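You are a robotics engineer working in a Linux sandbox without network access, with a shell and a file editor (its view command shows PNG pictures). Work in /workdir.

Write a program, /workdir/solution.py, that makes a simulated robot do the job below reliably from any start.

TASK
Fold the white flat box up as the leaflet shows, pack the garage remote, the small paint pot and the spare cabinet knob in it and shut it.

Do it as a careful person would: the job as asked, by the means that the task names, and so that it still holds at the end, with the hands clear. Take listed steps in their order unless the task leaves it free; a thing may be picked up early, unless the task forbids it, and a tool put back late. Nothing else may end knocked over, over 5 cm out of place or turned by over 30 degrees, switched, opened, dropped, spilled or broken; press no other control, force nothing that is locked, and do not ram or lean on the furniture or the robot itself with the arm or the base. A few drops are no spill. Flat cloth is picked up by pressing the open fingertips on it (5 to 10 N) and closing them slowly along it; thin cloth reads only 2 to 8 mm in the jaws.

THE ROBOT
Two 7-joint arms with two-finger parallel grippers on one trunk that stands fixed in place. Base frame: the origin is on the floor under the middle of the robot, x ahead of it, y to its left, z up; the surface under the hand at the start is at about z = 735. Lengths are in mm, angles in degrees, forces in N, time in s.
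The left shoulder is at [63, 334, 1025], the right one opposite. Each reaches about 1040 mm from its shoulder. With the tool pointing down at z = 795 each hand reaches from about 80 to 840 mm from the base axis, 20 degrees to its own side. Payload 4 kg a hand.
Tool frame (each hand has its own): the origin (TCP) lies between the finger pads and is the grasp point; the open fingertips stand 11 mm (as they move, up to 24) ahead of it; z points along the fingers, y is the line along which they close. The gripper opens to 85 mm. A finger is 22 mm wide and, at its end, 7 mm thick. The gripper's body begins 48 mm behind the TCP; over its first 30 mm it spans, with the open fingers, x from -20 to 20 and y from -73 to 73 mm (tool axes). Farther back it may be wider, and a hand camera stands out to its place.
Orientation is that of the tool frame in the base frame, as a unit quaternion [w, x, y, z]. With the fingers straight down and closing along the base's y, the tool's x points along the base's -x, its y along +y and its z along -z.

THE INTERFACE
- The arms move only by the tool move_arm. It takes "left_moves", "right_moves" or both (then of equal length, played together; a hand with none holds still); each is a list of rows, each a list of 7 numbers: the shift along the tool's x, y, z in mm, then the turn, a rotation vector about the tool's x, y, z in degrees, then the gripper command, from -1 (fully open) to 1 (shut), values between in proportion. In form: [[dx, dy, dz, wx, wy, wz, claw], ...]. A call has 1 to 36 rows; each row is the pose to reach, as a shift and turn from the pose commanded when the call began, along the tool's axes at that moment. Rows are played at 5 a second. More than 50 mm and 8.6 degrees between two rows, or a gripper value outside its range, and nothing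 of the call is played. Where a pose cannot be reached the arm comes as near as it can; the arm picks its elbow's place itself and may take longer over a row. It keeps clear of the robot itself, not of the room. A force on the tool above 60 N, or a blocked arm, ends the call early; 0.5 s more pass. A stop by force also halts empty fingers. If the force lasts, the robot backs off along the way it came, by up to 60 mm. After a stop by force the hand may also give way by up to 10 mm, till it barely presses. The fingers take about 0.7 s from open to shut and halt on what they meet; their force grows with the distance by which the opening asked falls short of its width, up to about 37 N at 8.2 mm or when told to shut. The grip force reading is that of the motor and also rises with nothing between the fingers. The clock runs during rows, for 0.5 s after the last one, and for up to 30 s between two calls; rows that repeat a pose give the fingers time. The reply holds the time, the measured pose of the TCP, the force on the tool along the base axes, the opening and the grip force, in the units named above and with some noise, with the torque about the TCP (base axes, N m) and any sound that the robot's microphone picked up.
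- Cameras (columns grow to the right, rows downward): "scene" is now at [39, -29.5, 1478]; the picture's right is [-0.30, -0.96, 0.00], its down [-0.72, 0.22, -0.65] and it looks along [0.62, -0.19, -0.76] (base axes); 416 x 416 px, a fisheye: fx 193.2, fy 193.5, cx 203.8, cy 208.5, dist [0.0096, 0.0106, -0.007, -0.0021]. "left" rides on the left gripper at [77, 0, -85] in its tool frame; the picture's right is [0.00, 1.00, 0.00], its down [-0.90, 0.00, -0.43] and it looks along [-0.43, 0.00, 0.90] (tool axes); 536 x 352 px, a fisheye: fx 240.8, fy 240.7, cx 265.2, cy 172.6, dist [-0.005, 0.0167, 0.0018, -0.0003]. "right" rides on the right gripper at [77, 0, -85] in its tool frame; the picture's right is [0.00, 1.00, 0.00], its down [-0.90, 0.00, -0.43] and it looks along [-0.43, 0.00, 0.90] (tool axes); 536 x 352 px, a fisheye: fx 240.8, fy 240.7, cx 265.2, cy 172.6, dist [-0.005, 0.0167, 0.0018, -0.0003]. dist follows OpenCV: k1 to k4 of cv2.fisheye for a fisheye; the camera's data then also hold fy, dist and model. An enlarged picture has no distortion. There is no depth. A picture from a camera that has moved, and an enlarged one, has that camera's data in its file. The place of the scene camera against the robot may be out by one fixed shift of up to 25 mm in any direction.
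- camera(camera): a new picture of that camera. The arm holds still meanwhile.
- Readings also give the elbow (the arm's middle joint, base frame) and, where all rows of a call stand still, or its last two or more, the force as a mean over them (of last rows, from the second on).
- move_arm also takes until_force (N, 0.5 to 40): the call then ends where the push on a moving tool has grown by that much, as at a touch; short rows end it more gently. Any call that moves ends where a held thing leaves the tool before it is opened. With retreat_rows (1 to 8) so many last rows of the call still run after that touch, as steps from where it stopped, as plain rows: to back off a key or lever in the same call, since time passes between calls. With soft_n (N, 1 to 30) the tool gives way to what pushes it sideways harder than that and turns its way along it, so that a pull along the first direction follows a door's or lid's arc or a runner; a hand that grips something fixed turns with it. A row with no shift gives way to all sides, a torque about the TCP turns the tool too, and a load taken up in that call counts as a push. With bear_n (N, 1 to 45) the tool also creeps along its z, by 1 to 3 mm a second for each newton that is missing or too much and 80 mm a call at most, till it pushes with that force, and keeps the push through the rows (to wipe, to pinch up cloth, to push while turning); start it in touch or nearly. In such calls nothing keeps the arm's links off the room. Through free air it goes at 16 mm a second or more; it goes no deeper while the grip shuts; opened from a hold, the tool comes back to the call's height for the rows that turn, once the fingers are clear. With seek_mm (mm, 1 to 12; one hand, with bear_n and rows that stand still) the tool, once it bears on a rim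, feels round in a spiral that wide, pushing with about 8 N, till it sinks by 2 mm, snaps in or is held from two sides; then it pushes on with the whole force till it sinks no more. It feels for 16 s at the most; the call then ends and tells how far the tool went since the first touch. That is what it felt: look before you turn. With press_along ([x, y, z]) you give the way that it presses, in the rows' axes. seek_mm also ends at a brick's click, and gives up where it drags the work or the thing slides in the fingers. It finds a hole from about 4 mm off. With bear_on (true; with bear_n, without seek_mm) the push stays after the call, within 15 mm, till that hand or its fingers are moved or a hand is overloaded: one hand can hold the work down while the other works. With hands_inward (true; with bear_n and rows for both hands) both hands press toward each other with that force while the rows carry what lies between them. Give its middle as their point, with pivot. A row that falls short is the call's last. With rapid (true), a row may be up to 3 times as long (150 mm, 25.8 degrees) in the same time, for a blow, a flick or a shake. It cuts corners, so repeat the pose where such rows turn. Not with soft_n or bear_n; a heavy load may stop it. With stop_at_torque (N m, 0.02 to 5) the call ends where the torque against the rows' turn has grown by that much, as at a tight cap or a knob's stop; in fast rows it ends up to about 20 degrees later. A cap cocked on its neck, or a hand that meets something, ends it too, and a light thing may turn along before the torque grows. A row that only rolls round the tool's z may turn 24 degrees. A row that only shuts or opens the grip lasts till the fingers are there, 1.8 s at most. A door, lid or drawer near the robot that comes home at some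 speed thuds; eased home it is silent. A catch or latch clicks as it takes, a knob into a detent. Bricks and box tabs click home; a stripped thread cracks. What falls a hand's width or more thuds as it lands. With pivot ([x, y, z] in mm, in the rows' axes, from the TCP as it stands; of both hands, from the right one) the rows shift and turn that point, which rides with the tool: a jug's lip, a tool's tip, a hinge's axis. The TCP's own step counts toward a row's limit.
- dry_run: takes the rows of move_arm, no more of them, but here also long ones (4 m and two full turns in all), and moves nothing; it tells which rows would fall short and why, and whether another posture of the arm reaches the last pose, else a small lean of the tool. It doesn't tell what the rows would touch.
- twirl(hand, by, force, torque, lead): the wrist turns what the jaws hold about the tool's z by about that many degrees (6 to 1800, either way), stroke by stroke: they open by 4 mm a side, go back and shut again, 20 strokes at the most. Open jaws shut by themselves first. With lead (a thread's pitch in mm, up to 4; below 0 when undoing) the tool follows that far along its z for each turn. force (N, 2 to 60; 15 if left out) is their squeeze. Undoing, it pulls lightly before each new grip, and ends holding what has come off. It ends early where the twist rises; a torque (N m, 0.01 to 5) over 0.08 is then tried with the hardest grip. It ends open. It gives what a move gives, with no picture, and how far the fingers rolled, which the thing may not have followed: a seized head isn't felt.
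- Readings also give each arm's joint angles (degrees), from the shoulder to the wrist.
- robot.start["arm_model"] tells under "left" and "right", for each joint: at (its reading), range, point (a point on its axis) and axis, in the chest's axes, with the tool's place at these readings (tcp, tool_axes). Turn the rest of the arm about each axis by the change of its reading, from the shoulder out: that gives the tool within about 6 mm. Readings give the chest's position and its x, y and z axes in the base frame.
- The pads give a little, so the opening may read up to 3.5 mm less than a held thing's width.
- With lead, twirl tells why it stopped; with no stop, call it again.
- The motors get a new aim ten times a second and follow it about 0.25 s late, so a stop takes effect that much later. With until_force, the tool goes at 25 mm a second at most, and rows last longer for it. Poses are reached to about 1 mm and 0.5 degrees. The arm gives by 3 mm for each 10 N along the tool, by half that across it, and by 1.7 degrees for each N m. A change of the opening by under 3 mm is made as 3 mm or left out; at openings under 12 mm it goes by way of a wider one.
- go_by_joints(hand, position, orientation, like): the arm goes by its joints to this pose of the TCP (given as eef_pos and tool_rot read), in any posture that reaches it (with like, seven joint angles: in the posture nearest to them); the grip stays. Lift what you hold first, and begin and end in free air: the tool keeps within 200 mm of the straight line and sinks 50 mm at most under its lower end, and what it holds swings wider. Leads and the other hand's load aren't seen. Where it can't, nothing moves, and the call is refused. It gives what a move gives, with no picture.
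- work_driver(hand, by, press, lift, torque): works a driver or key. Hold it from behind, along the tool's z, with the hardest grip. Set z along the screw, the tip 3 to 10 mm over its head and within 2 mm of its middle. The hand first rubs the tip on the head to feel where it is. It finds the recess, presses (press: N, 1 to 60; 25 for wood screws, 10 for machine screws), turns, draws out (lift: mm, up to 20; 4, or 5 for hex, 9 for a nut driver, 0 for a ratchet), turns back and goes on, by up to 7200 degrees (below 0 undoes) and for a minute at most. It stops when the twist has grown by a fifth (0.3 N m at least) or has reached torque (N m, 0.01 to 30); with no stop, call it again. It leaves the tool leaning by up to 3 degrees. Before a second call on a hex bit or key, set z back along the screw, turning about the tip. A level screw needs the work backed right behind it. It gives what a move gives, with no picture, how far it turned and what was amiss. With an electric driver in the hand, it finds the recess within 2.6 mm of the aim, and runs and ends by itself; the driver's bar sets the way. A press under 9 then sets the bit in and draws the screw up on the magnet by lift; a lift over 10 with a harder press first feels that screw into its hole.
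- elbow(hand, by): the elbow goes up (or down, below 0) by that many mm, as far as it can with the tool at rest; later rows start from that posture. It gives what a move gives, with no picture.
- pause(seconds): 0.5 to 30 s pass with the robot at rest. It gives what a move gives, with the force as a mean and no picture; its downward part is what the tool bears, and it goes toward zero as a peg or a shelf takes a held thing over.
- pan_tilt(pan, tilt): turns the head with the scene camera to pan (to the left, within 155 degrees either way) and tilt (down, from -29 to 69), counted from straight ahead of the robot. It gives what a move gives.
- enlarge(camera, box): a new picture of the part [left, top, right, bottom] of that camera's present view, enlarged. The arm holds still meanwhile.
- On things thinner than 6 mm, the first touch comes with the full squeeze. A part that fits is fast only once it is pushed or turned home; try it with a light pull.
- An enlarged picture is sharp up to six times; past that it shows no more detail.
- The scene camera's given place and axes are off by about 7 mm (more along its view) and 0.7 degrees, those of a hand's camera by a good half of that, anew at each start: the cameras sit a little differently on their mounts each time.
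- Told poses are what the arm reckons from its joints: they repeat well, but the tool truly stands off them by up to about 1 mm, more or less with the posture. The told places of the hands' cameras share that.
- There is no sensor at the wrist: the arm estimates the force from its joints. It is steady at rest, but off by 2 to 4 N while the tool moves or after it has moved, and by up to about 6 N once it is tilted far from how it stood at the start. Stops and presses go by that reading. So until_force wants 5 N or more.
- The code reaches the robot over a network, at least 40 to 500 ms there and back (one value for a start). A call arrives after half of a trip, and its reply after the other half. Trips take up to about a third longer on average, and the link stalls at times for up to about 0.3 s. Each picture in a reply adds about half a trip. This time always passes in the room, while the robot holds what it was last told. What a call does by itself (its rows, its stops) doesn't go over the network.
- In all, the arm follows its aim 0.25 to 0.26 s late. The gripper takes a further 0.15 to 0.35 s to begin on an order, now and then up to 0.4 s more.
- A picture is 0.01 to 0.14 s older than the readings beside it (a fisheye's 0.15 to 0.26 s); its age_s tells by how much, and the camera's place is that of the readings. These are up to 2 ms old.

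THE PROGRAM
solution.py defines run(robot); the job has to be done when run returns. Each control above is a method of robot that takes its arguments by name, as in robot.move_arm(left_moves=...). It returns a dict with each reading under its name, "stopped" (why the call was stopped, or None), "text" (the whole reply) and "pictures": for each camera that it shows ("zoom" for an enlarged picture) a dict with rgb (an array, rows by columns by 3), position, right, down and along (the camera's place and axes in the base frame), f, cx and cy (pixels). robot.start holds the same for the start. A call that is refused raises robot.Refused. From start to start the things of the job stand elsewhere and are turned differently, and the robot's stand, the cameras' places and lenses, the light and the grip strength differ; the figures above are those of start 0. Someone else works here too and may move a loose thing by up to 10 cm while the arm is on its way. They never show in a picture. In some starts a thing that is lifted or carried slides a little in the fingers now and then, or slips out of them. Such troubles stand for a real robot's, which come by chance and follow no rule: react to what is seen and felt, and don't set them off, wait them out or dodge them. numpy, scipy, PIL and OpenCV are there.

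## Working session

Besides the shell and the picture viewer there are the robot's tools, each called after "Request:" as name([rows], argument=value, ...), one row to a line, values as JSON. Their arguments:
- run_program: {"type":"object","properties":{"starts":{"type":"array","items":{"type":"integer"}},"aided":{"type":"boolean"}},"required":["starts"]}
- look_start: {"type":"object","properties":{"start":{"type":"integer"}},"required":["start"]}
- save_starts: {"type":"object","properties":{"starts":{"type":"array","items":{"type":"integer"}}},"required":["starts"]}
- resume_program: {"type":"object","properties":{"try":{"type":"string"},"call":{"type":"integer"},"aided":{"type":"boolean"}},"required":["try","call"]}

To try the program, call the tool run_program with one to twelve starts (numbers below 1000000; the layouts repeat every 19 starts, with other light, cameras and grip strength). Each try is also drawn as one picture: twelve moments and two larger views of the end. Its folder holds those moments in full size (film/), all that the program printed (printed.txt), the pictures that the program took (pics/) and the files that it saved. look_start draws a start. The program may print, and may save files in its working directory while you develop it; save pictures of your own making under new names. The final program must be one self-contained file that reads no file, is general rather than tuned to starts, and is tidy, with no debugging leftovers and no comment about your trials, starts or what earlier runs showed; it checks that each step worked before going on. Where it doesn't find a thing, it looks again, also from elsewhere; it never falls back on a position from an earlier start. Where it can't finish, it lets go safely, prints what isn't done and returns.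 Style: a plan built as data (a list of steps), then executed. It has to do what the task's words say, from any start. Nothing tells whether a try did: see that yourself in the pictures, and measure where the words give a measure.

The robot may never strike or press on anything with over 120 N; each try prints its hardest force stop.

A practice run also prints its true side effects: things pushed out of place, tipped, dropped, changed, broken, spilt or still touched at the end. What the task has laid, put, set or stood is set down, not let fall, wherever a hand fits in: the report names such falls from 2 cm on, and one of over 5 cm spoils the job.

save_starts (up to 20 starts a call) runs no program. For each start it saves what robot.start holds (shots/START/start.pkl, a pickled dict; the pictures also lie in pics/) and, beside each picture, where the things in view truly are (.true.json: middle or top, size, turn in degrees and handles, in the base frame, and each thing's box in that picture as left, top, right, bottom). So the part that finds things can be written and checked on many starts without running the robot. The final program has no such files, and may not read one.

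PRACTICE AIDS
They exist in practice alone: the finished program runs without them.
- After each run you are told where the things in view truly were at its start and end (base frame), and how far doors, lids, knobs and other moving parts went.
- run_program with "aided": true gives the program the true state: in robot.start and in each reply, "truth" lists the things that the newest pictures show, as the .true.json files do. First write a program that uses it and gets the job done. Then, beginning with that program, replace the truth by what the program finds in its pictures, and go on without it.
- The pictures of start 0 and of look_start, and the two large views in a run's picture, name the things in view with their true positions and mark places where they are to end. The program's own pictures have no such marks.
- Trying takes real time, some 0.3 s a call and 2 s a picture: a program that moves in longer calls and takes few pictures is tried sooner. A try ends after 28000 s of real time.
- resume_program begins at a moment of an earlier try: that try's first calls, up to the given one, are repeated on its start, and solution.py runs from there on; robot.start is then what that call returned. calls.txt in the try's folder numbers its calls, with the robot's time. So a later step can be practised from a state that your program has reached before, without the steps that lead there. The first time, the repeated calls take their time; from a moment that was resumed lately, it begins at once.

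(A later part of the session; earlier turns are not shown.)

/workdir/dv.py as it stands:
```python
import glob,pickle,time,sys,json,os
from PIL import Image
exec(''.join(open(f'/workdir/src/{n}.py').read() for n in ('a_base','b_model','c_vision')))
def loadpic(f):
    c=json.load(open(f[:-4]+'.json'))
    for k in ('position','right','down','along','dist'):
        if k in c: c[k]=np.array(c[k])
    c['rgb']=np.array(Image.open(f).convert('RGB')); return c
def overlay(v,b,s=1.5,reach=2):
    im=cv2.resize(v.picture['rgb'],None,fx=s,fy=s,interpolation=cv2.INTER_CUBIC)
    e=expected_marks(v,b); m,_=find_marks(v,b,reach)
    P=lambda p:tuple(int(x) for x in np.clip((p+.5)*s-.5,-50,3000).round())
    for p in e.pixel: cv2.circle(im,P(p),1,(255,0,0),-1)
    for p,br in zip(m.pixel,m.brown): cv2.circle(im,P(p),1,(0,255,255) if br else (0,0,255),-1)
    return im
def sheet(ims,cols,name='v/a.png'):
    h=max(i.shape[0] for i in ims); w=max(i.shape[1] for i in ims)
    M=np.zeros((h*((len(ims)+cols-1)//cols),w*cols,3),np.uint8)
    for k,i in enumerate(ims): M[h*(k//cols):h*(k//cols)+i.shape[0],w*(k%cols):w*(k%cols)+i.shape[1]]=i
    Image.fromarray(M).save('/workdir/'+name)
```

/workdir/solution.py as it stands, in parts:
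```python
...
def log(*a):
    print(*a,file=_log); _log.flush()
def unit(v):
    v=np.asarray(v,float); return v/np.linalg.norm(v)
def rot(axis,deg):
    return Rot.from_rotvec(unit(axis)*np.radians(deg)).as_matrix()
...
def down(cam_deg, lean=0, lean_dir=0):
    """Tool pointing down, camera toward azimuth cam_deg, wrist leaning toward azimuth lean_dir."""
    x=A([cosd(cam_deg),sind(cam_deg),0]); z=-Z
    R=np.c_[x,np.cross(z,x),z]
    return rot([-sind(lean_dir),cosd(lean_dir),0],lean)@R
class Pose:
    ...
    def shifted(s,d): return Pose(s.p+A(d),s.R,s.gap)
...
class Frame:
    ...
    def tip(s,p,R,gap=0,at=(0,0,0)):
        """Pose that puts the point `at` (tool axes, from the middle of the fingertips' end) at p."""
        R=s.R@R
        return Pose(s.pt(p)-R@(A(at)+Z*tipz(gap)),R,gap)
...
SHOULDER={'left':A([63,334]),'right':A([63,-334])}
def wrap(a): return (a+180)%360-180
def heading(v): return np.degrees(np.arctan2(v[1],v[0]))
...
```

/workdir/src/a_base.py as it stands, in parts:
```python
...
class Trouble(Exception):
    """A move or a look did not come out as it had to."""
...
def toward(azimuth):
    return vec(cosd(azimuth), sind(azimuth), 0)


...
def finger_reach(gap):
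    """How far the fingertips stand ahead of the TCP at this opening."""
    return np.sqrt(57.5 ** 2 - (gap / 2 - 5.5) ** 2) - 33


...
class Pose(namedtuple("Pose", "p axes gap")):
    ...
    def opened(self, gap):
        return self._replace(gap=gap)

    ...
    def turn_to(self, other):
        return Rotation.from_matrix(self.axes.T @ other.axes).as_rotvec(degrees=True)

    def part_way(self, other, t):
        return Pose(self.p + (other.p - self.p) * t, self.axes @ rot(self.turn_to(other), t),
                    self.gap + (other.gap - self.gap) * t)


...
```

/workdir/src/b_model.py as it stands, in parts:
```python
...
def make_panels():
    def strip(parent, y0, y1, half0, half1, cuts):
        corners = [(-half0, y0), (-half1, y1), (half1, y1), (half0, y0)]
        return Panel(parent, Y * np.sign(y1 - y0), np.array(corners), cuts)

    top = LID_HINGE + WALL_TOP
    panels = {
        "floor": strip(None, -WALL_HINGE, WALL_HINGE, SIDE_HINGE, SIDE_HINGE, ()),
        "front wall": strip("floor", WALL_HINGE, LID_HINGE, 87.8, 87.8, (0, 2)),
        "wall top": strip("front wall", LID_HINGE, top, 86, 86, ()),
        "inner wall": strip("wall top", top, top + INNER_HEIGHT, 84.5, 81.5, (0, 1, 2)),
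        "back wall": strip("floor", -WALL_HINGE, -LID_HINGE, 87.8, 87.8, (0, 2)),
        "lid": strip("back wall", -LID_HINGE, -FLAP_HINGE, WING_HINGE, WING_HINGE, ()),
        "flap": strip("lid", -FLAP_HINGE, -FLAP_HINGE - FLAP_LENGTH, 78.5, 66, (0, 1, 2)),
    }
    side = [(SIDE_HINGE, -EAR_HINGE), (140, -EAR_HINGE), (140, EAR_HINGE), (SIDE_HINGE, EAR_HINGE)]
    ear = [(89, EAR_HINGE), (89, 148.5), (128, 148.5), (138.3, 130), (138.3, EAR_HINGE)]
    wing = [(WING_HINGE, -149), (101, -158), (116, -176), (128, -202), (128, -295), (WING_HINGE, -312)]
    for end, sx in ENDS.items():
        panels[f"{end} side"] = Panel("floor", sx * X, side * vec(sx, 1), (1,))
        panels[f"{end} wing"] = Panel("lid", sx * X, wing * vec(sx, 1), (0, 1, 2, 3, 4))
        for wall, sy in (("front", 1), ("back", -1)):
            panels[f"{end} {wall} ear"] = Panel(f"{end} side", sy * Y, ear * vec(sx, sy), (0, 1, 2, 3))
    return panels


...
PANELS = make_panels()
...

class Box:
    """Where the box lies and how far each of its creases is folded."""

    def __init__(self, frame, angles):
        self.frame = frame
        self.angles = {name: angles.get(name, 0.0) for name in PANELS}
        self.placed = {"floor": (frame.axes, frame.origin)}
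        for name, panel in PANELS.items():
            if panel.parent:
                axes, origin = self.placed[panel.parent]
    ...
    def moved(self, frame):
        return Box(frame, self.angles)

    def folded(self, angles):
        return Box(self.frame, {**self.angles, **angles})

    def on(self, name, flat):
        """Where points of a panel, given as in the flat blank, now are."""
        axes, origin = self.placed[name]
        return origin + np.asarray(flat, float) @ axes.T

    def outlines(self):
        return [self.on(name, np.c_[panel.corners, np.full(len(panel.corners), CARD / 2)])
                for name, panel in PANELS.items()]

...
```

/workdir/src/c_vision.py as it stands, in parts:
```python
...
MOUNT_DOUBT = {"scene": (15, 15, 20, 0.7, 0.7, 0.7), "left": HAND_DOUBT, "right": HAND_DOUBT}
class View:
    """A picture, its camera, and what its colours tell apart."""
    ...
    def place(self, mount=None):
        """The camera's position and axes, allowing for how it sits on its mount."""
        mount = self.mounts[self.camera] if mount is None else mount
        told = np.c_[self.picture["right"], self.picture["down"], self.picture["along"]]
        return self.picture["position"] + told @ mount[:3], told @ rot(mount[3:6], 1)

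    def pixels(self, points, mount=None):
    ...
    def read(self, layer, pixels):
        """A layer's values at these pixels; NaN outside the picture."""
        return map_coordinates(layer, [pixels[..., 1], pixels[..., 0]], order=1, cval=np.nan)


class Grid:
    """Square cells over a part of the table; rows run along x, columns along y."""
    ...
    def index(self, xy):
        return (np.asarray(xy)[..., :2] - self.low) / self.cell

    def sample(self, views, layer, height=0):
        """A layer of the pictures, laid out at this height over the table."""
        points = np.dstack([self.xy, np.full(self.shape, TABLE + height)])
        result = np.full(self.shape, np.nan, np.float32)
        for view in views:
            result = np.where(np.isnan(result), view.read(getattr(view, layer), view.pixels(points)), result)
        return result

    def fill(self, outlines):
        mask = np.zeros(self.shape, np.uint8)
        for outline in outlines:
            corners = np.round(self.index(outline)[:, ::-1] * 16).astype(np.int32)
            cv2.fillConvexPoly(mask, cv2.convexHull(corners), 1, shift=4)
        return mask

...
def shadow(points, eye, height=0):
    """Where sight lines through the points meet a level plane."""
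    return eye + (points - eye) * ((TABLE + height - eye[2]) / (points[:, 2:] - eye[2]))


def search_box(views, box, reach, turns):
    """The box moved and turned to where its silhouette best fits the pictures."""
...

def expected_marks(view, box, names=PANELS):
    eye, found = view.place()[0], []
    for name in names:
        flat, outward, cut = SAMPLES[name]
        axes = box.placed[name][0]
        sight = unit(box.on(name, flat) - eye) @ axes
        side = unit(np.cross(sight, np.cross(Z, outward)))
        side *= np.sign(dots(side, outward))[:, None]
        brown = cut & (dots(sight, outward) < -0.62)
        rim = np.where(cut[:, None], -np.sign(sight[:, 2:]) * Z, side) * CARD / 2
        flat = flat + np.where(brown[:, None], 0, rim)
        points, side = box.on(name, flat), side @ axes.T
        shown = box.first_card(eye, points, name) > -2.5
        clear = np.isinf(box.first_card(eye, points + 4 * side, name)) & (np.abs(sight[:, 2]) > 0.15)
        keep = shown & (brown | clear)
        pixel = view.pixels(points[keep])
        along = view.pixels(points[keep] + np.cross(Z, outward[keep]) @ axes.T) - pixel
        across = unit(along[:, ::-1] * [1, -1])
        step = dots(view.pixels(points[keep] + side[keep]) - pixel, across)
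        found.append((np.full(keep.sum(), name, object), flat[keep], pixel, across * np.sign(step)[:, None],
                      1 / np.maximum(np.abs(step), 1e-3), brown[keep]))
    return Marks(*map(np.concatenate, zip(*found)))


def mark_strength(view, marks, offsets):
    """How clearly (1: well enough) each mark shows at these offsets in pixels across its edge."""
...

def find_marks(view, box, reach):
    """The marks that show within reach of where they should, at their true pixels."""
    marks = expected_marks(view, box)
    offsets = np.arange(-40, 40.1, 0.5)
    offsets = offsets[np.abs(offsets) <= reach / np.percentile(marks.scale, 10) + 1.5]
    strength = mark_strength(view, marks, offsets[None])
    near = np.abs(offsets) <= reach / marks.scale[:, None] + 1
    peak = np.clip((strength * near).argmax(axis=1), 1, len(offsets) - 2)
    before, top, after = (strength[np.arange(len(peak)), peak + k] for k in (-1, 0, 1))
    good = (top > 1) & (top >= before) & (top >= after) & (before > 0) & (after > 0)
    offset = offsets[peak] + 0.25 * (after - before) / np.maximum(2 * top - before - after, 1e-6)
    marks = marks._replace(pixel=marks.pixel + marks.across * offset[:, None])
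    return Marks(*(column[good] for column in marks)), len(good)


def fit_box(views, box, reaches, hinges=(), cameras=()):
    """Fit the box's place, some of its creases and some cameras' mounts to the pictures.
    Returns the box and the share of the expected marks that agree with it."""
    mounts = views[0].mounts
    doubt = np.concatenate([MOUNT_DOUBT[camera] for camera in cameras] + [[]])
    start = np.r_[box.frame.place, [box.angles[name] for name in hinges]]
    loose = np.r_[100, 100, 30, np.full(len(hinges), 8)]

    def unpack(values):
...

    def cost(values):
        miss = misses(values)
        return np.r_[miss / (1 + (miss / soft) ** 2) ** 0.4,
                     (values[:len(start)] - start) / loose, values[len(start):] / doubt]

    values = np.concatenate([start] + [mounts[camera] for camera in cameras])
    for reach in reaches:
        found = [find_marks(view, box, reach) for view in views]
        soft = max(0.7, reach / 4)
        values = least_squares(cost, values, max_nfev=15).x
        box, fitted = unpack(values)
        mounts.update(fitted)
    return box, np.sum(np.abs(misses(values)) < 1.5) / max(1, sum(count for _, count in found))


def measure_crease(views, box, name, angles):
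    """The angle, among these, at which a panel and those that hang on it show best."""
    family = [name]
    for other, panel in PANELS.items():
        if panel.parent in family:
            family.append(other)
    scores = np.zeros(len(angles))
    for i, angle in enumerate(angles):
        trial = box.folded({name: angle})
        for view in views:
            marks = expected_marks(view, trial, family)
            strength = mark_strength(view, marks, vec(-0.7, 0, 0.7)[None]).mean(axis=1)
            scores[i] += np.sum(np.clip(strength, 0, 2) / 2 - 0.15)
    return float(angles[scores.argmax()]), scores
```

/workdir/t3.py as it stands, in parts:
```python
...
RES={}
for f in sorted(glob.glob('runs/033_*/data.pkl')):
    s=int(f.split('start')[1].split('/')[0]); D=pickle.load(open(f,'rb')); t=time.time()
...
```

View /workdir/v/a.png

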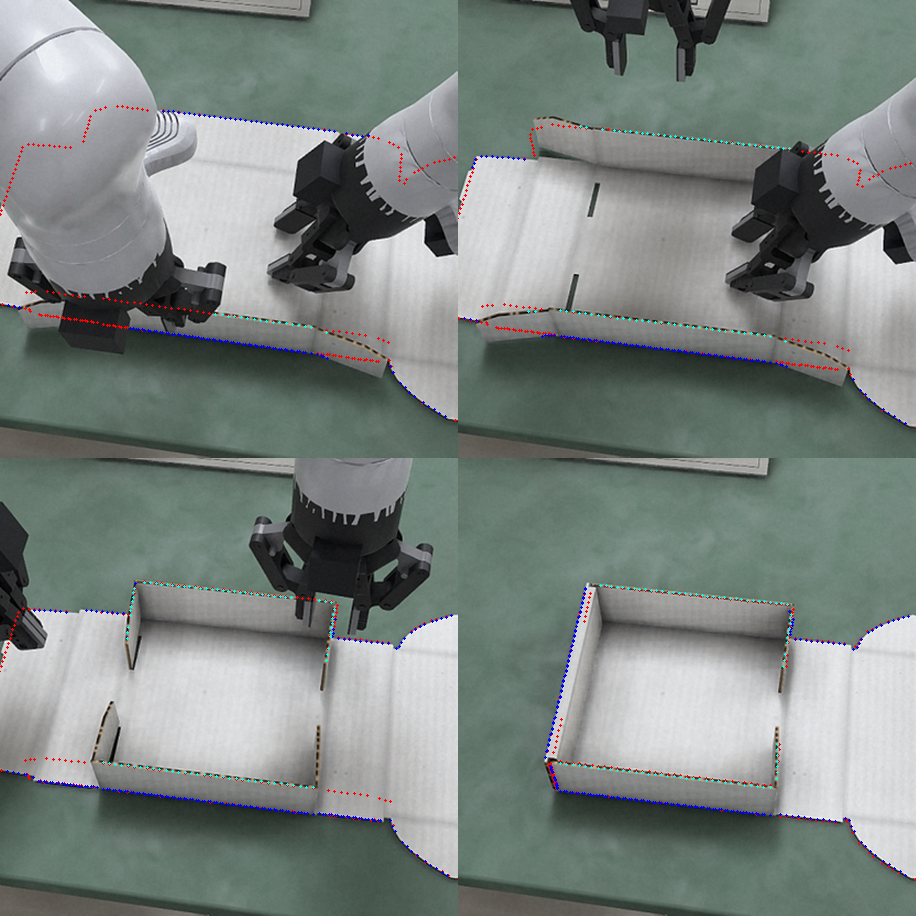

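```bash
cd /workdir
python - <<'E'
s=open('src/b_model.py').read()
s=s.replace('ear * vec(sx, sy), (0, 1, 2, 3))','ear * vec(sx, sy), (1, 2, 3))')
s=s.replace('''class Box:
''','''def family(name):
    """A panel and all that hang on it."""
    names = [name]
    for other, panel in PANELS.items():
        if panel.parent in names:
            names.append(other)
    return names


class Box:
''')
open('src/b_model.py','w').write(s)
s=open('src/c_vision.py').read()
s=s[:s.index('def measure_crease')]
s=s.replace('def expected_marks(view, box, names=PANELS):','def expected_marks(view, box, names, cuts_only=False):')
s=s.replace('keep = shown & (brown | clear)','keep = shown & (brown | clear) & (cut | (not cuts_only))')
s=s.replace('def find_marks(view, box, reach):','def find_marks(view, box, names, reach):').replace('marks = expected_marks(view, box)\n','marks = expected_marks(view, box, names)\n')
s=s.replace('def fit_box(views, box, reaches, hinges=(), cameras=()):','def fit_box(views, box, reaches, names=PANELS, hinges=(), cameras=()):').replace('find_marks(view, box, reach) for','find_marks(view, box, names, reach) for')
s+='''def crease_evidence(views, box, names):
    """How many marks on the cut edges of these panels show where the box has them."""
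    total = 0
    for view in views:
        marks = expected_marks(view, box, names, cuts_only=True)
        strength = mark_strength(view, marks, vec(-0.7, 0, 0.7)[None]).mean(axis=1)
        total += np.sum(np.clip(strength - 0.3, 0, 1))
    return total


def measure_crease(views, box, name, angles, names):
    """The box with one crease at the angle where the given panels show best."""
    trials = [box.folded({name: angle}) for angle in angles]
    evidence = [crease_evidence(views, trial, names) for trial in trials]
    return trials[int(np.argmax(evidence))], max(evidence)


Blob = namedtuple("Blob", "xy across width length area dark blue")


def find_blobs(views, grid, mask, height):
    """The separate patches of a mask, with the direction of their short side and their colours."""
    light, brown = grid.sample(views, "light", height), grid.sample(views, "brown", height)
    mask = cv2.morphologyEx(mask.astype(np.uint8), cv2.MORPH_CLOSE, np.ones((3, 3)))
    mask = cv2.morphologyEx(mask, cv2.MORPH_OPEN, np.ones((3, 3)))
    blobs = []
    for contour in cv2.findContours(mask, cv2.RETR_LIST, cv2.CHAIN_APPROX_NONE)[0]:
        area = (cv2.contourArea(contour) + len(contour) / 2) * grid.cell ** 2
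        if 400 < area < 6000:
            rim = grid.xy[contour[:, 0, 1], contour[:, 0, 0]].astype(np.float32)
            xy, sides, turn = cv2.minAreaRect(rim)
            inside = grid.fill([rim]) > 0
            if mask[inside].mean() > 0.6:
                blobs.append(Blob(vec(*xy), turn + 90 * (sides[0] > sides[1]), min(sides) + grid.cell,
                                  max(sides) + grid.cell, area, np.mean(light[inside] < 0.8),
                                  np.mean(brown[inside] < -0.4)))
    return blobs


'''
open('src/c_vision.py','w').write(s)
s=open('dv.py').read().replace('expected_marks(v,b); m,_=find_marks(v,b,reach)','expected_marks(v,b,PANELS); m,_=find_marks(v,b,PANELS,reach)')
open('dv.py','w').write(s)
E
cat > src/d_arms.py <<'E'
# ------------------------------------------------------------------ the arms

HOME = {"left": Pose(vec(380, 460, 1060), down(0), 46), "right": Pose(vec(380, -460, 1060), down(0), 46)}
HOME_POSTURE = [0, 15, 0, 100, 0, 65, 0]
WRIST = 309  # from the TCP back to the wrist's bend
GIVE = vec(0.6, 0.6, 0.47)  # how far an arm gives under a newton


def wrist_offset(hand, pose):
    return pose.p - WRIST * pose.axes[:, 2] - vec(*SHOULDER[hand], 1025)


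def out_of_reach(hand, pose):
    """By how much the wrist is too near to its shoulder, or too far from it."""
    distance = np.linalg.norm(wrist_offset(hand, pose))
    return max(0, 275 - distance, distance - 695)


def within_reach(hand, pose):
    """The pose, leaning about its fingertips as little as the reach allows."""
    outward = heading(pose.p[:2] - SHOULDER[hand])
    leaning = []
    for lean in sorted(range(-40, 41, 4), key=abs):
        axes = rot(toward(outward + 90), lean) @ pose.axes
        leaning.append(Pose(pose.tip() - axes[:, 2] * finger_reach(pose.gap), axes, pose.gap))
    return min(leaning, key=lambda option: out_of_reach(hand, option))


def lean_and_roll(axes):
    pivot = unit(np.cross(-Z, axes[:, 2]))
    lean = pivot * np.degrees(np.arccos(np.clip(-axes[2, 2], -1, 1)))
    return lean, heading(rot(lean, -1) @ axes[:, 0])


class Arms:
    """The robot's calls, with moves given as poses in the base frame."""

    def __init__(self, robot):
        self.robot = robot
        self.reading = robot.start
        self.aim = {hand: self.pose(hand) for hand in HANDS}
        self.clicks = 0

    def call(self, name, **arguments):
        try:
            reply = getattr(self.robot, name)(**arguments)
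        except self.robot.Refused as refusal:
            raise Trouble(f"{name} was refused: {refusal}") from None
        if "left_eef_pos" in reply:
            self.reading = reply
        self.clicks += "".join(re.findall(r"heard:.*", reply["text"])).count("click")
        return reply

    def pose(self, hand):
        w, x, y, z = self.reading[f"{hand}_tool_rot"]
        return Pose(vec(*self.reading[f"{hand}_eef_pos"]), Rotation.from_quat([x, y, z, w]).as_matrix(),
                    float(np.clip(self.reading[f"{hand}_finger_gap"], 0, 85)))

    def force(self, hand):
        return vec(*self.reading[f"{hand}_contact_force"])

    def aim_here(self, hand):
        self.aim[hand] = self.pose(hand).opened(self.aim[hand].gap)

    def wait(self, seconds):
        for part in np.diff([*range(0, seconds, 30), seconds]):
            self.call("pause", seconds=float(part))

    def row(self, hand, pose):
        aim = self.aim[hand]
        claw = np.clip(1 - pose.gap / 42.5, -1, 1)
        return [float(v) for v in (*(pose.p - aim.p) @ aim.axes, *aim.turn_to(pose), claw)]

    def fill_in(self, ways, mm):
        """The ways of the hands, cut into rows that are played together."""
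        rows, last = [], {hand: self.aim[hand] for hand in ways}
        for i in range(max(map(len, ways.values()))):
            goal = {hand: way[min(i, len(way) - 1)] for hand, way in ways.items()}
            count = int(np.ceil(max(max(np.linalg.norm(goal[hand].p - pose.p) / mm,
                                        np.linalg.norm(pose.turn_to(goal[hand])) / 8, 0.5)
                                    for hand, pose in last.items()) - 1e-6))
            rows += [{hand: last[hand].part_way(goal[hand], (k + 1) / count) for hand in ways}
                     for k in range(count)]
            last = goal
        return rows

    def move(self, ways, mm=40, **options):
        """Move hands through their lists of poses, by at most `mm` a row.
        Returns whether a touch that was asked for ended the move."""
        rows = self.fill_in(ways, mm)
        while rows:
            count = 1
            while count < min(36, len(rows)) and all(np.linalg.norm(self.aim[hand].turn_to(pose)) < 160
                                                     for hand, pose in rows[count].items()):
                count += 1
            reply = self.call("move_arm", **options, **{
                f"{hand}_moves": [self.row(hand, row[hand]) for row in rows[:count]] for hand in ways})
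            self.aim.update(rows[count - 1])
            if reply["stopped"]:
                meant = dict(self.aim)
                for hand in HANDS:
                    self.aim_here(hand)
                if "left the tool" in reply["text"]:
                    done = min(int(re.search(r"row (\d+)", reply["text"]).group(1)), len(rows) - 1)
                    return self.move({hand: [row.get(hand, meant[hand]) for row in rows[done:]]
                                      for hand in HANDS}, mm, **options)
                if "until_force" in options:
                    return True
                raise Trouble(f"the arm was stopped: {reply['stopped']}")
            if "short by" in reply["text"]:
                for hand in ways:
                    if f"{hand} hand out of reach" in reply["text"]:
                        self.aim_here(hand)
                if any(np.linalg.norm(self.aim[hand].p - rows[count - 1][hand].p) > 12 for hand in ways):
                    raise Trouble("a pose is out of reach")
            rows = rows[count:]
        return False

    def go(self, hand, *poses, mm=40, **options):
        return self.move({hand: poses}, mm, **options)

    def rise(self, hand, by, mm=25):
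        self.go(hand, self.aim[hand].shifted(by * Z), mm=mm)

    def roll_between(self, hand, start, goal, joint):
        """The roll from one pose to another that suits the last joint, and that joint's angle after it."""
        swing = wrap(heading(wrist_offset(hand, goal)) - heading(wrist_offset(hand, start)))
        roll = wrap(lean_and_roll(goal.axes)[1] - lean_and_roll(start.axes)[1])
        sense = -1 if hand == "left" else 1
        return min(((roll + k, joint + sense * (roll + k - swing)) for k in (-360, 0, 360)),
                   key=lambda option: abs(option[1]))

    def route(self, hand, goal, over):
        """Up to this height over the table, across, and down to the goal."""
        start = self.aim[hand]
        a, b = (pose.shifted(Z * max(0, TABLE + over - pose.p[2])) for pose in (start, goal))
        (lean0, roll0), (lean1, _) = lean_and_roll(start.axes), lean_and_roll(goal.axes)
        roll, _ = self.roll_between(hand, start, goal, self.reading[f"{hand}_joint angles"][6])
        across = [a.part_way(b, t)._replace(axes=rot(lean0 + (lean1 - lean0) * t, 1) @ down(roll0 + roll * t))
                  for t in np.linspace(0, 1, 7)]
        return [within_reach(hand, pose) for pose in across] + [goal]

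    def travel(self, goals, over):
        self.move({hand: self.route(hand, goal, over) for hand, goal in goals.items()}, mm=45)

    def park(self, over):
        away = {hand: HOME[hand] for hand in HANDS if np.linalg.norm(self.aim[hand].p - HOME[hand].p) > 5}
        if away:
            self.travel(away, over)

    def settle_posture(self):
        """Give both parked arms the elbow-up posture that all the work starts from."""
        x, y, z, w = map(float, Rotation.from_matrix(down(0)).as_quat())
        for hand in HANDS:
            self.call("go_by_joints", hand=hand, position=HOME[hand].p.tolist(), orientation=[w, x, y, z],
                      like=HOME_POSTURE)
            self.aim_here(hand)

    def press(self, hand, touching, push):
        """From just above a touching pose, press down till the tool feels the force `push`."""
        self.go(hand, touching.shifted(4 * Z), mm=10)
        free = self.force(hand)
        self.go(hand, touching.shifted(-3 * Z), mm=3)
        for i in range(4):
            missing = push - (self.force(hand) - free)
            if i and np.abs(missing).max() < 2.5:
                break
            self.go(hand, self.aim[hand].shifted(-missing * GIVE), mm=4)
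        if abs(self.pose(hand).p[2] - touching.p[2]) > 7:
            raise Trouble("the card is not at the height where it should be")

    def ease_off(self, hand):
        """Take the press off without dragging what lies under the fingers."""
        self.go(hand, self.aim[hand]._replace(p=self.pose(hand).p + 2 * Z), mm=5)


E
cat > src/e_job.py <<'E'
# ------------------------------------------------------- what the robot knows

# A thing to pack: its size, the height at which its silhouette is taken, how high over its base
# the fingertips hold it, its place in the box, and the direction of the jaws there.
Thing = namedtuple("Thing", "width length height middle grip spot jaws")
THINGS = {
    "garage remote": Thing(42, 70, 17, 8, 3, (-30, -24), 90),
    "small paint pot": Thing(48, 48, 26, 14, 8, (44, -8), 90),
    "spare cabinet knob": Thing(30, 30, 25, 21, 10, (-28, 40), 0),
}
MAP = Grid((150, -780), (1020, 820), 3)
LID_PARTS = family("back wall")
TRAY_PARTS = [name for name in PANELS if name not in LID_PARTS]


def pick_blob(name, blobs):
    """The patch that looks most like this thing, if one does."""
    thing = THINGS[name]

    def unlike(blob):
        size = sum(np.log(seen / real) ** 2 / (0.12 if seen > real else 0.04)
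                   for seen, real in ((blob.width, thing.width), (blob.length, thing.length)))
        if name == "small paint pot":
            return size + 6 * max(0, 0.35 - blob.blue)
        return size + 8 * blob.blue + (6 * max(0, 0.45 - blob.dark) if name == "garage remote" else 0)

    best = min(blobs, key=unlike, default=None)
    return best if best and unlike(best) < 2.5 else None


class Job:
    """The arms, and all that has been seen and felt so far."""

    def __init__(self, robot):
        self.arms = Arms(robot)
        self.mounts = {camera: np.zeros(6) for camera in MOUNT_DOUBT}
        self.overview = None  # the scene camera's whole picture
        self.box = None
        self.calibrated = self.latched = self.back_raised = False
        self.table = self.fixtures = None  # masks on MAP
        self.things = {}  # name: Blob, of those that lie on the table
        self.packed = set()
        self.carrying = None

    def view(self, camera):
        return View(camera, self.arms.call("camera", camera=camera)["pictures"][camera], self.mounts)

    def hand_view(self, hand):
        self.arms.call("pause", seconds=0.5)
        return self.view(hand)

    def zoom(self, point, half):
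        u, v = np.clip(self.overview.pixels(point), half, np.array(self.overview.light.shape[::-1]) - half)
        box = [int(u - half), int(v - half), int(u + half), int(v + half)]
        return View("scene", self.arms.call("enlarge", camera="scene", box=box)["pictures"]["zoom"], self.mounts)

    def table_views(self):
        return [self.zoom(vec(480, y, TABLE), 64) for y in (20, 470, -430)]

    def box_views(self):
        return [self.zoom(self.box.on("floor", (0, 30, 0)), 46), self.zoom(self.box.on("lid", (0, -235, 0)), 46)]

    def headroom(self):
        """A height at which the hands pass over the box."""
        return max(110, np.concatenate(self.box.outlines())[:, 2].max() - TABLE + 55) if self.box else 300

    def travel(self, **goals):
        self.arms.travel(goals, self.headroom())

    def park(self):
        self.arms.park(self.headroom())

    def locate_box(self, views):
        """Follow the box by the panels whose creases are known; search for it if it has moved."""
        names = TRAY_PARTS if self.back_raised else PANELS
        box, share = fit_box(views, self.box, (9, 4, 2), names)
        if share < 0.45:
            found = search_box(self.table_views(), self.box, 140, range(-36, 37, 4))
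            found = Job.sharpened(self, found, names)
            box, share = max((box, share), found, key=lambda fit: fit[1])
            if share < 0.3:
                raise Trouble("the box is not seen where it could be")
        self.box = box

    def sharpened(self, box, names):
        self.box = box
        return fit_box(self.box_views(), box, (12, 6, 3, 2), names)

    def look(self, *creases):
        """With the hands out of the way, see where the box is and how these creases stand."""
        self.park()
        views = self.box_views()
        self.locate_box(views)
        hinges = list(creases)
        if self.back_raised:
            hinges = ["back wall", "lid"] + hinges
            trials = [measure_crease(views, self.box.folded({"lid": lid}), "back wall", np.arange(-2, 96, 2.),
                                     LID_PARTS) for lid in {0, round(self.box.angles["lid"])}]
            self.box = max(trials, key=lambda trial: trial[1])[0]
            self.box, _ = fit_box(views, self.box, (6, 3), hinges=hinges[:2])
        for name in creases:
            self.box, evidence = measure_crease(views, self.box, name, np.arange(-40, 166, 2.), [name])
            if evidence < 2:
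                raise Trouble(f"the {name} is not seen")
        self.box, _ = fit_box(views, self.box, (3, 2), hinges=hinges)

    def survey(self, views=None):
        """Map the table, what stands on it, and the things to pack."""
        self.park()
        views = views or self.table_views()
        eye = views[0].place()[0]
        foreign = MAP.sample(views, "foreign")
        green = cv2.morphologyEx((foreign < 0.5).astype(np.uint8), cv2.MORPH_OPEN, np.ones((5, 5)))
        _, labels, stats, _ = cv2.connectedComponentsWithStats(green)
        large = 1 + np.flatnonzero(stats[1:, cv2.CC_STAT_AREA] > 0.1 * stats[1:, cv2.CC_STAT_AREA].max())
        self.table = MAP.fill([MAP.xy[np.isin(labels, large)]]) > 0
        hidden = MAP.distance(MAP.fill(shadow(outline, eye) for outline in self.box.outlines())) < 8
        others = (foreign > 0.5) & ~hidden & (MAP.distance(~self.table) > 6)
        blobs = find_blobs(views, MAP, others, 0)
        self.things = {}
        for name, thing in THINGS.items():
            blob = None if name in self.packed else pick_blob(name, blobs)
            if blob:
                blobs = [other for other in blobs if other is not blob]
                others &= np.linalg.norm(MAP.xy - blob.xy, axis=2) > blob.length * 0.65 + 4
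                self.things[name] = blob._replace(xy=shadow(vec(*blob.xy, TABLE)[None], eye, thing.middle)[0, :2])
        self.fixtures = cv2.morphologyEx(others.astype(np.uint8), cv2.MORPH_OPEN, np.ones((5, 5))) > 0

    def station(self, end):
        """Where the box is to lie for work at its near or far end: on the table, clear of what stands behind."""
        x, y = MAP.xy[..., 0], MAP.xy[..., 1]
        band = (y > -290) & (y < 230)
        edge = x[self.table & band].min() + 12
        behind = x[self.fixtures & band & (x > edge + 250)].min(initial=1000)
        depth = max(edge + 100, 440 if end == "near" else min(440, behind - 225))
        return Frame(depth, 70, 0)


def wake_up(job):
    """Clear the view and find the blank roughly."""
    job.arms.call("pan_tilt", pan=5, tilt=56)
    job.park()
    job.arms.settle_posture()
    job.overview = job.view("scene")
    box = search_box(job.table_views(), Box(Frame(480, 60, 0), {}), 220, range(-48, 49, 4))
    box, share = job.sharpened(box, PANELS)
    job.box = box if share > 0.15 else None


def calibrate(job):
    """See the blank from several hand poses: that tells its true place and how each camera sits."""
    job.park()
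    job.box = search_box(job.table_views(), job.box, 140, range(-20, 21, 4))
    before, _ = job.sharpened(job.box, PANELS)
    views = []
    for hand, stops in (("left", ((20, 0), (100, 90), (-50, -90))), ("right", ((-180, 0), (-120, 90), (-250, -90)))):
        for y, camera in stops:
            job.travel(**{hand: within_reach(hand, before.frame.pose((0, y, 140), down(camera - before.frame.turn)))})
            views.append(job.hand_view(hand))
        job.park()
    scene = job.box_views()
    after, _ = fit_box(scene, before, (9, 4, 2))
    if np.abs(after.frame.place - before.frame.place).max() > 2:
        raise Trouble("the blank was moved meanwhile")
    box, share = fit_box(views, search_box(views[:1], after, 48, (-2, 0, 2)), (14, 7, 3, 2), cameras=HANDS)
    eye_axes = scene[0].place()[1]
    job.mounts["scene"][:3] += (box.on("lid", (0, -80, 0)) - after.on("lid", (0, -80, 0))) @ eye_axes
    box, _ = fit_box(views + scene, box, (6, 4, 2, 2), cameras=tuple(MOUNT_DOUBT))
    if share < 0.35 or fit_box(scene, box, (2,))[1] < 0.5:
        job.mounts.update({camera: np.zeros(6) for camera in MOUNT_DOUBT})
        raise Trouble("the cameras do not agree on the blank")
    job.box, job.calibrated = box, True
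    job.survey()


E
cat > t5.py <<'E'
from dv import *
exec(open('src/d_arms.py').read()); exec(open('src/e_job.py').read())
ims=[]
for f in sorted(glob.glob('runs/033_*/data.pkl')):
    s=int(f.split('start')[1].split('/')[0]); D=pickle.load(open(f,'rb')); T={}
    for k in D:
        if k[0]=='T': T.update(D[k])
    j=Job.__new__(Job); M=j.mounts={k:np.zeros(6) for k in ('scene','left','right')}; j.packed=set(); j.park=lambda:0
    V={k:View('left' if k.startswith('left') else 'right' if k.startswith('right') else 'scene',v,M) for k,v in D.items() if k[0]=='z' or k[:4] in('left','righ')}
    b=search_box([V['zl'],V['zr']],Box(Frame(480,60,0),{}),200,range(-48,49,4)); after,q=fit_box([V['zb']],b,(12,6,3))
    hv=[v for v in V.values() if v.camera!='scene']
    b,q=fit_box(hv,search_box(hv[1:2],after,48,(-3,0,3)),(14,7,3,2),cameras=HANDS)
    M['scene'][:3]+=(b.on("lid",(0,-80,0))-after.on("lid",(0,-80,0)))@V['zb'].place()[1]
    b,q=fit_box(hv+[V['zb']],b,(6,4,2,2),cameras=tuple(M)); j.box=b
    print(s,b.frame.place.round(1),M['scene'].round(1),round(fit_box([V['zb']],b,(2,))[1],2))
    j.survey([V['zb'],V['zl'],V['zr']]); print('   st',j.station('near').place,j.station('far').place,end=' ')
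    for n in THINGS:
        o=j.things.get(n); print(n[:6],None if o is None else ((o.xy-T[n]['centre'][:2]).round(0),round(o.width),round(o.length),round(o.dark,2),round(o.blue,2)),end='; ')
        h='right' if 'pot' in n else 'left'; v=View(h,D[n],M); c=vec(*T[n]['centre'][:2]); g=Grid(c-130,c+130,1); th=THINGS[n]
        o=pick_blob(n,find_blobs([v],g,g.sample([v],'foreign',th.middle)>.5,th.middle))
        print('HAND',None if o is None else ((o.xy-c).round(1),round(wrap(o.across-T[n]['yaw'],90)),round(o.width),round(o.length),round(o.dark,2),round(o.blue,2)),end='\n      ')
    print()
    im=np.dstack([j.fixtures*255,j.table*120,0*j.table]).astype(np.uint8)
    for o in j.things.values(): cv2.circle(im,tuple(MAP.index(o.xy)[::-1].astype(int)),5,(255,255,255),-1)
    im[MAP.fill(b.outlines())>0]=200; ims.append(im[::-1,::-1])
sheet(ims,2)
E
python t5.py | sed 's/np.float64//g; s/array//g'
```

```text
1 [ 4.800e+02  1.023e+02 -4.000e-01] [ 8.3  5.9  5.8  0.1  0.2 -0.2] 0.97
   st [440.  70.   0.] [402.  70.   0.] garage (([1., 2.]), 49, 73, (0.77), (0.0)); HAND (([0.6, 0.2]), -1, 46, 73, (0.75), (0.0))
      small  (([ 4., -3.]), 57, 72, (0.68), (0.65)); HAND (([3. , 4.5]), 21, 55, 58, (0.27), (0.79))
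      spare  (([-5.,  1.]), 34, 50, (0.38), (0.0)); HAND (([ 0.5, -0.3]), 0, 32, 32, (0.11), (0.0))
      
10 [436.4  44.3 -10. ] [-11.3   5.6  15.9   0.2   0.2   0.7] 0.96
   st [440.  70.   0.] [390.  70.   0.] garage (([-2.,  1.]), 48, 74, (0.77), (0.0)); HAND (([0., 1.]), -1, 45, 73, (0.76), (0.0))
      small  (([ 5., -4.]), 57, 69, (0.75), (0.68)); HAND (([1.3, 2.2]), 34, 55, 60, (0.29), (0.8))
      spare  (([ 0., -2.]), 33, 33, (0.15), (0.0)); HAND None
      
11 [381.8  68.7   5. ] [-8.4 -5.4 -9.8  0.4  0.5  0.5] 0.94
   st [440.  70.   0.] [366.  70.   0.] garage (([4., 0.]), 52, 71, (0.78), (0.0)); HAND (([0.5, 0.1]), 0, 46, 72, (0.73), (0.0))
      small  (([ 1., -5.]), 56, 73, (0.87), (0.64)); HAND (([1., 1.]), 35, 55, 59, (0.16), (0.78))
      spare  (([-2., -2.]), 36, 42, (0.35), (0.0)); HAND (([ 0.2, -0.4]), 0, 32, 33, (0.12), (0.0))
      
15 [585.9  59.3 -16.1] [-16.9   0.9  -3.2  -0.    0.3  -0.5] 0.96
   st [472.  70.   0.] [472.  70.   0.] garage (([3., 2.]), 45, 76, (0.76), (0.0)); HAND (([2.1, 1.7]), 0, 45, 73, (0.73), (0.0))
      small  None; HAND (([3.5, 2. ]), 43, 56, 57, (0.14), (0.8))
      spare  (([-0.,  1.]), 36, 39, (0.28), (0.0)); HAND (([ 1.3, -0.4]), 1, 31, 33, (0.18), (0.0))
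      
18 [452.2  52.9 -18.3] [ 8.2  0.4  5.1  0.4 -0.4 -0.4] 0.96
   st [440.  70.   0.] [408.  70.   0.] garage (([3., 2.]), 48, 73, (0.72), (0.0)); HAND (([1.1, 1.2]), 0, 46, 73, (0.63), (0.0))
      small  (([ 4., -4.]), 60, 72, (0.73), (0.66)); HAND (([3. , 3.5]), 32, 56, 57, (0.14), (0.79))
      spare  (([-3., -1.]), 36, 42, (0.3), (0.0)); HAND (([-0.6,  0.7]), 2, 31, 32, (0.14), (0.0))
      
6 [519.2  77.4  19.2] [11.8 26.9 -5.6 -0.1 -0.  -0.3] 0.89
   st [440.  70.   0.] [440.  70.   0.] garage (([2., 3.]), 47, 76, (0.77), (0.0)); HAND (([ 1.2, -0.6]), 1, 46, 74, (0.75), (0.0))
      small  (([ 6., -3.]), 60, 75, (0.71), (0.61)); HAND (([4.5, 2.5]), -32, 56, 58, (0.14), (0.79))
      spare  (([-4., -3.]), 36, 39, (0.26), (0.0)); HAND (([-0.8, -0.8]), 0, 31, 33, (0.18), (0.0))
      
```

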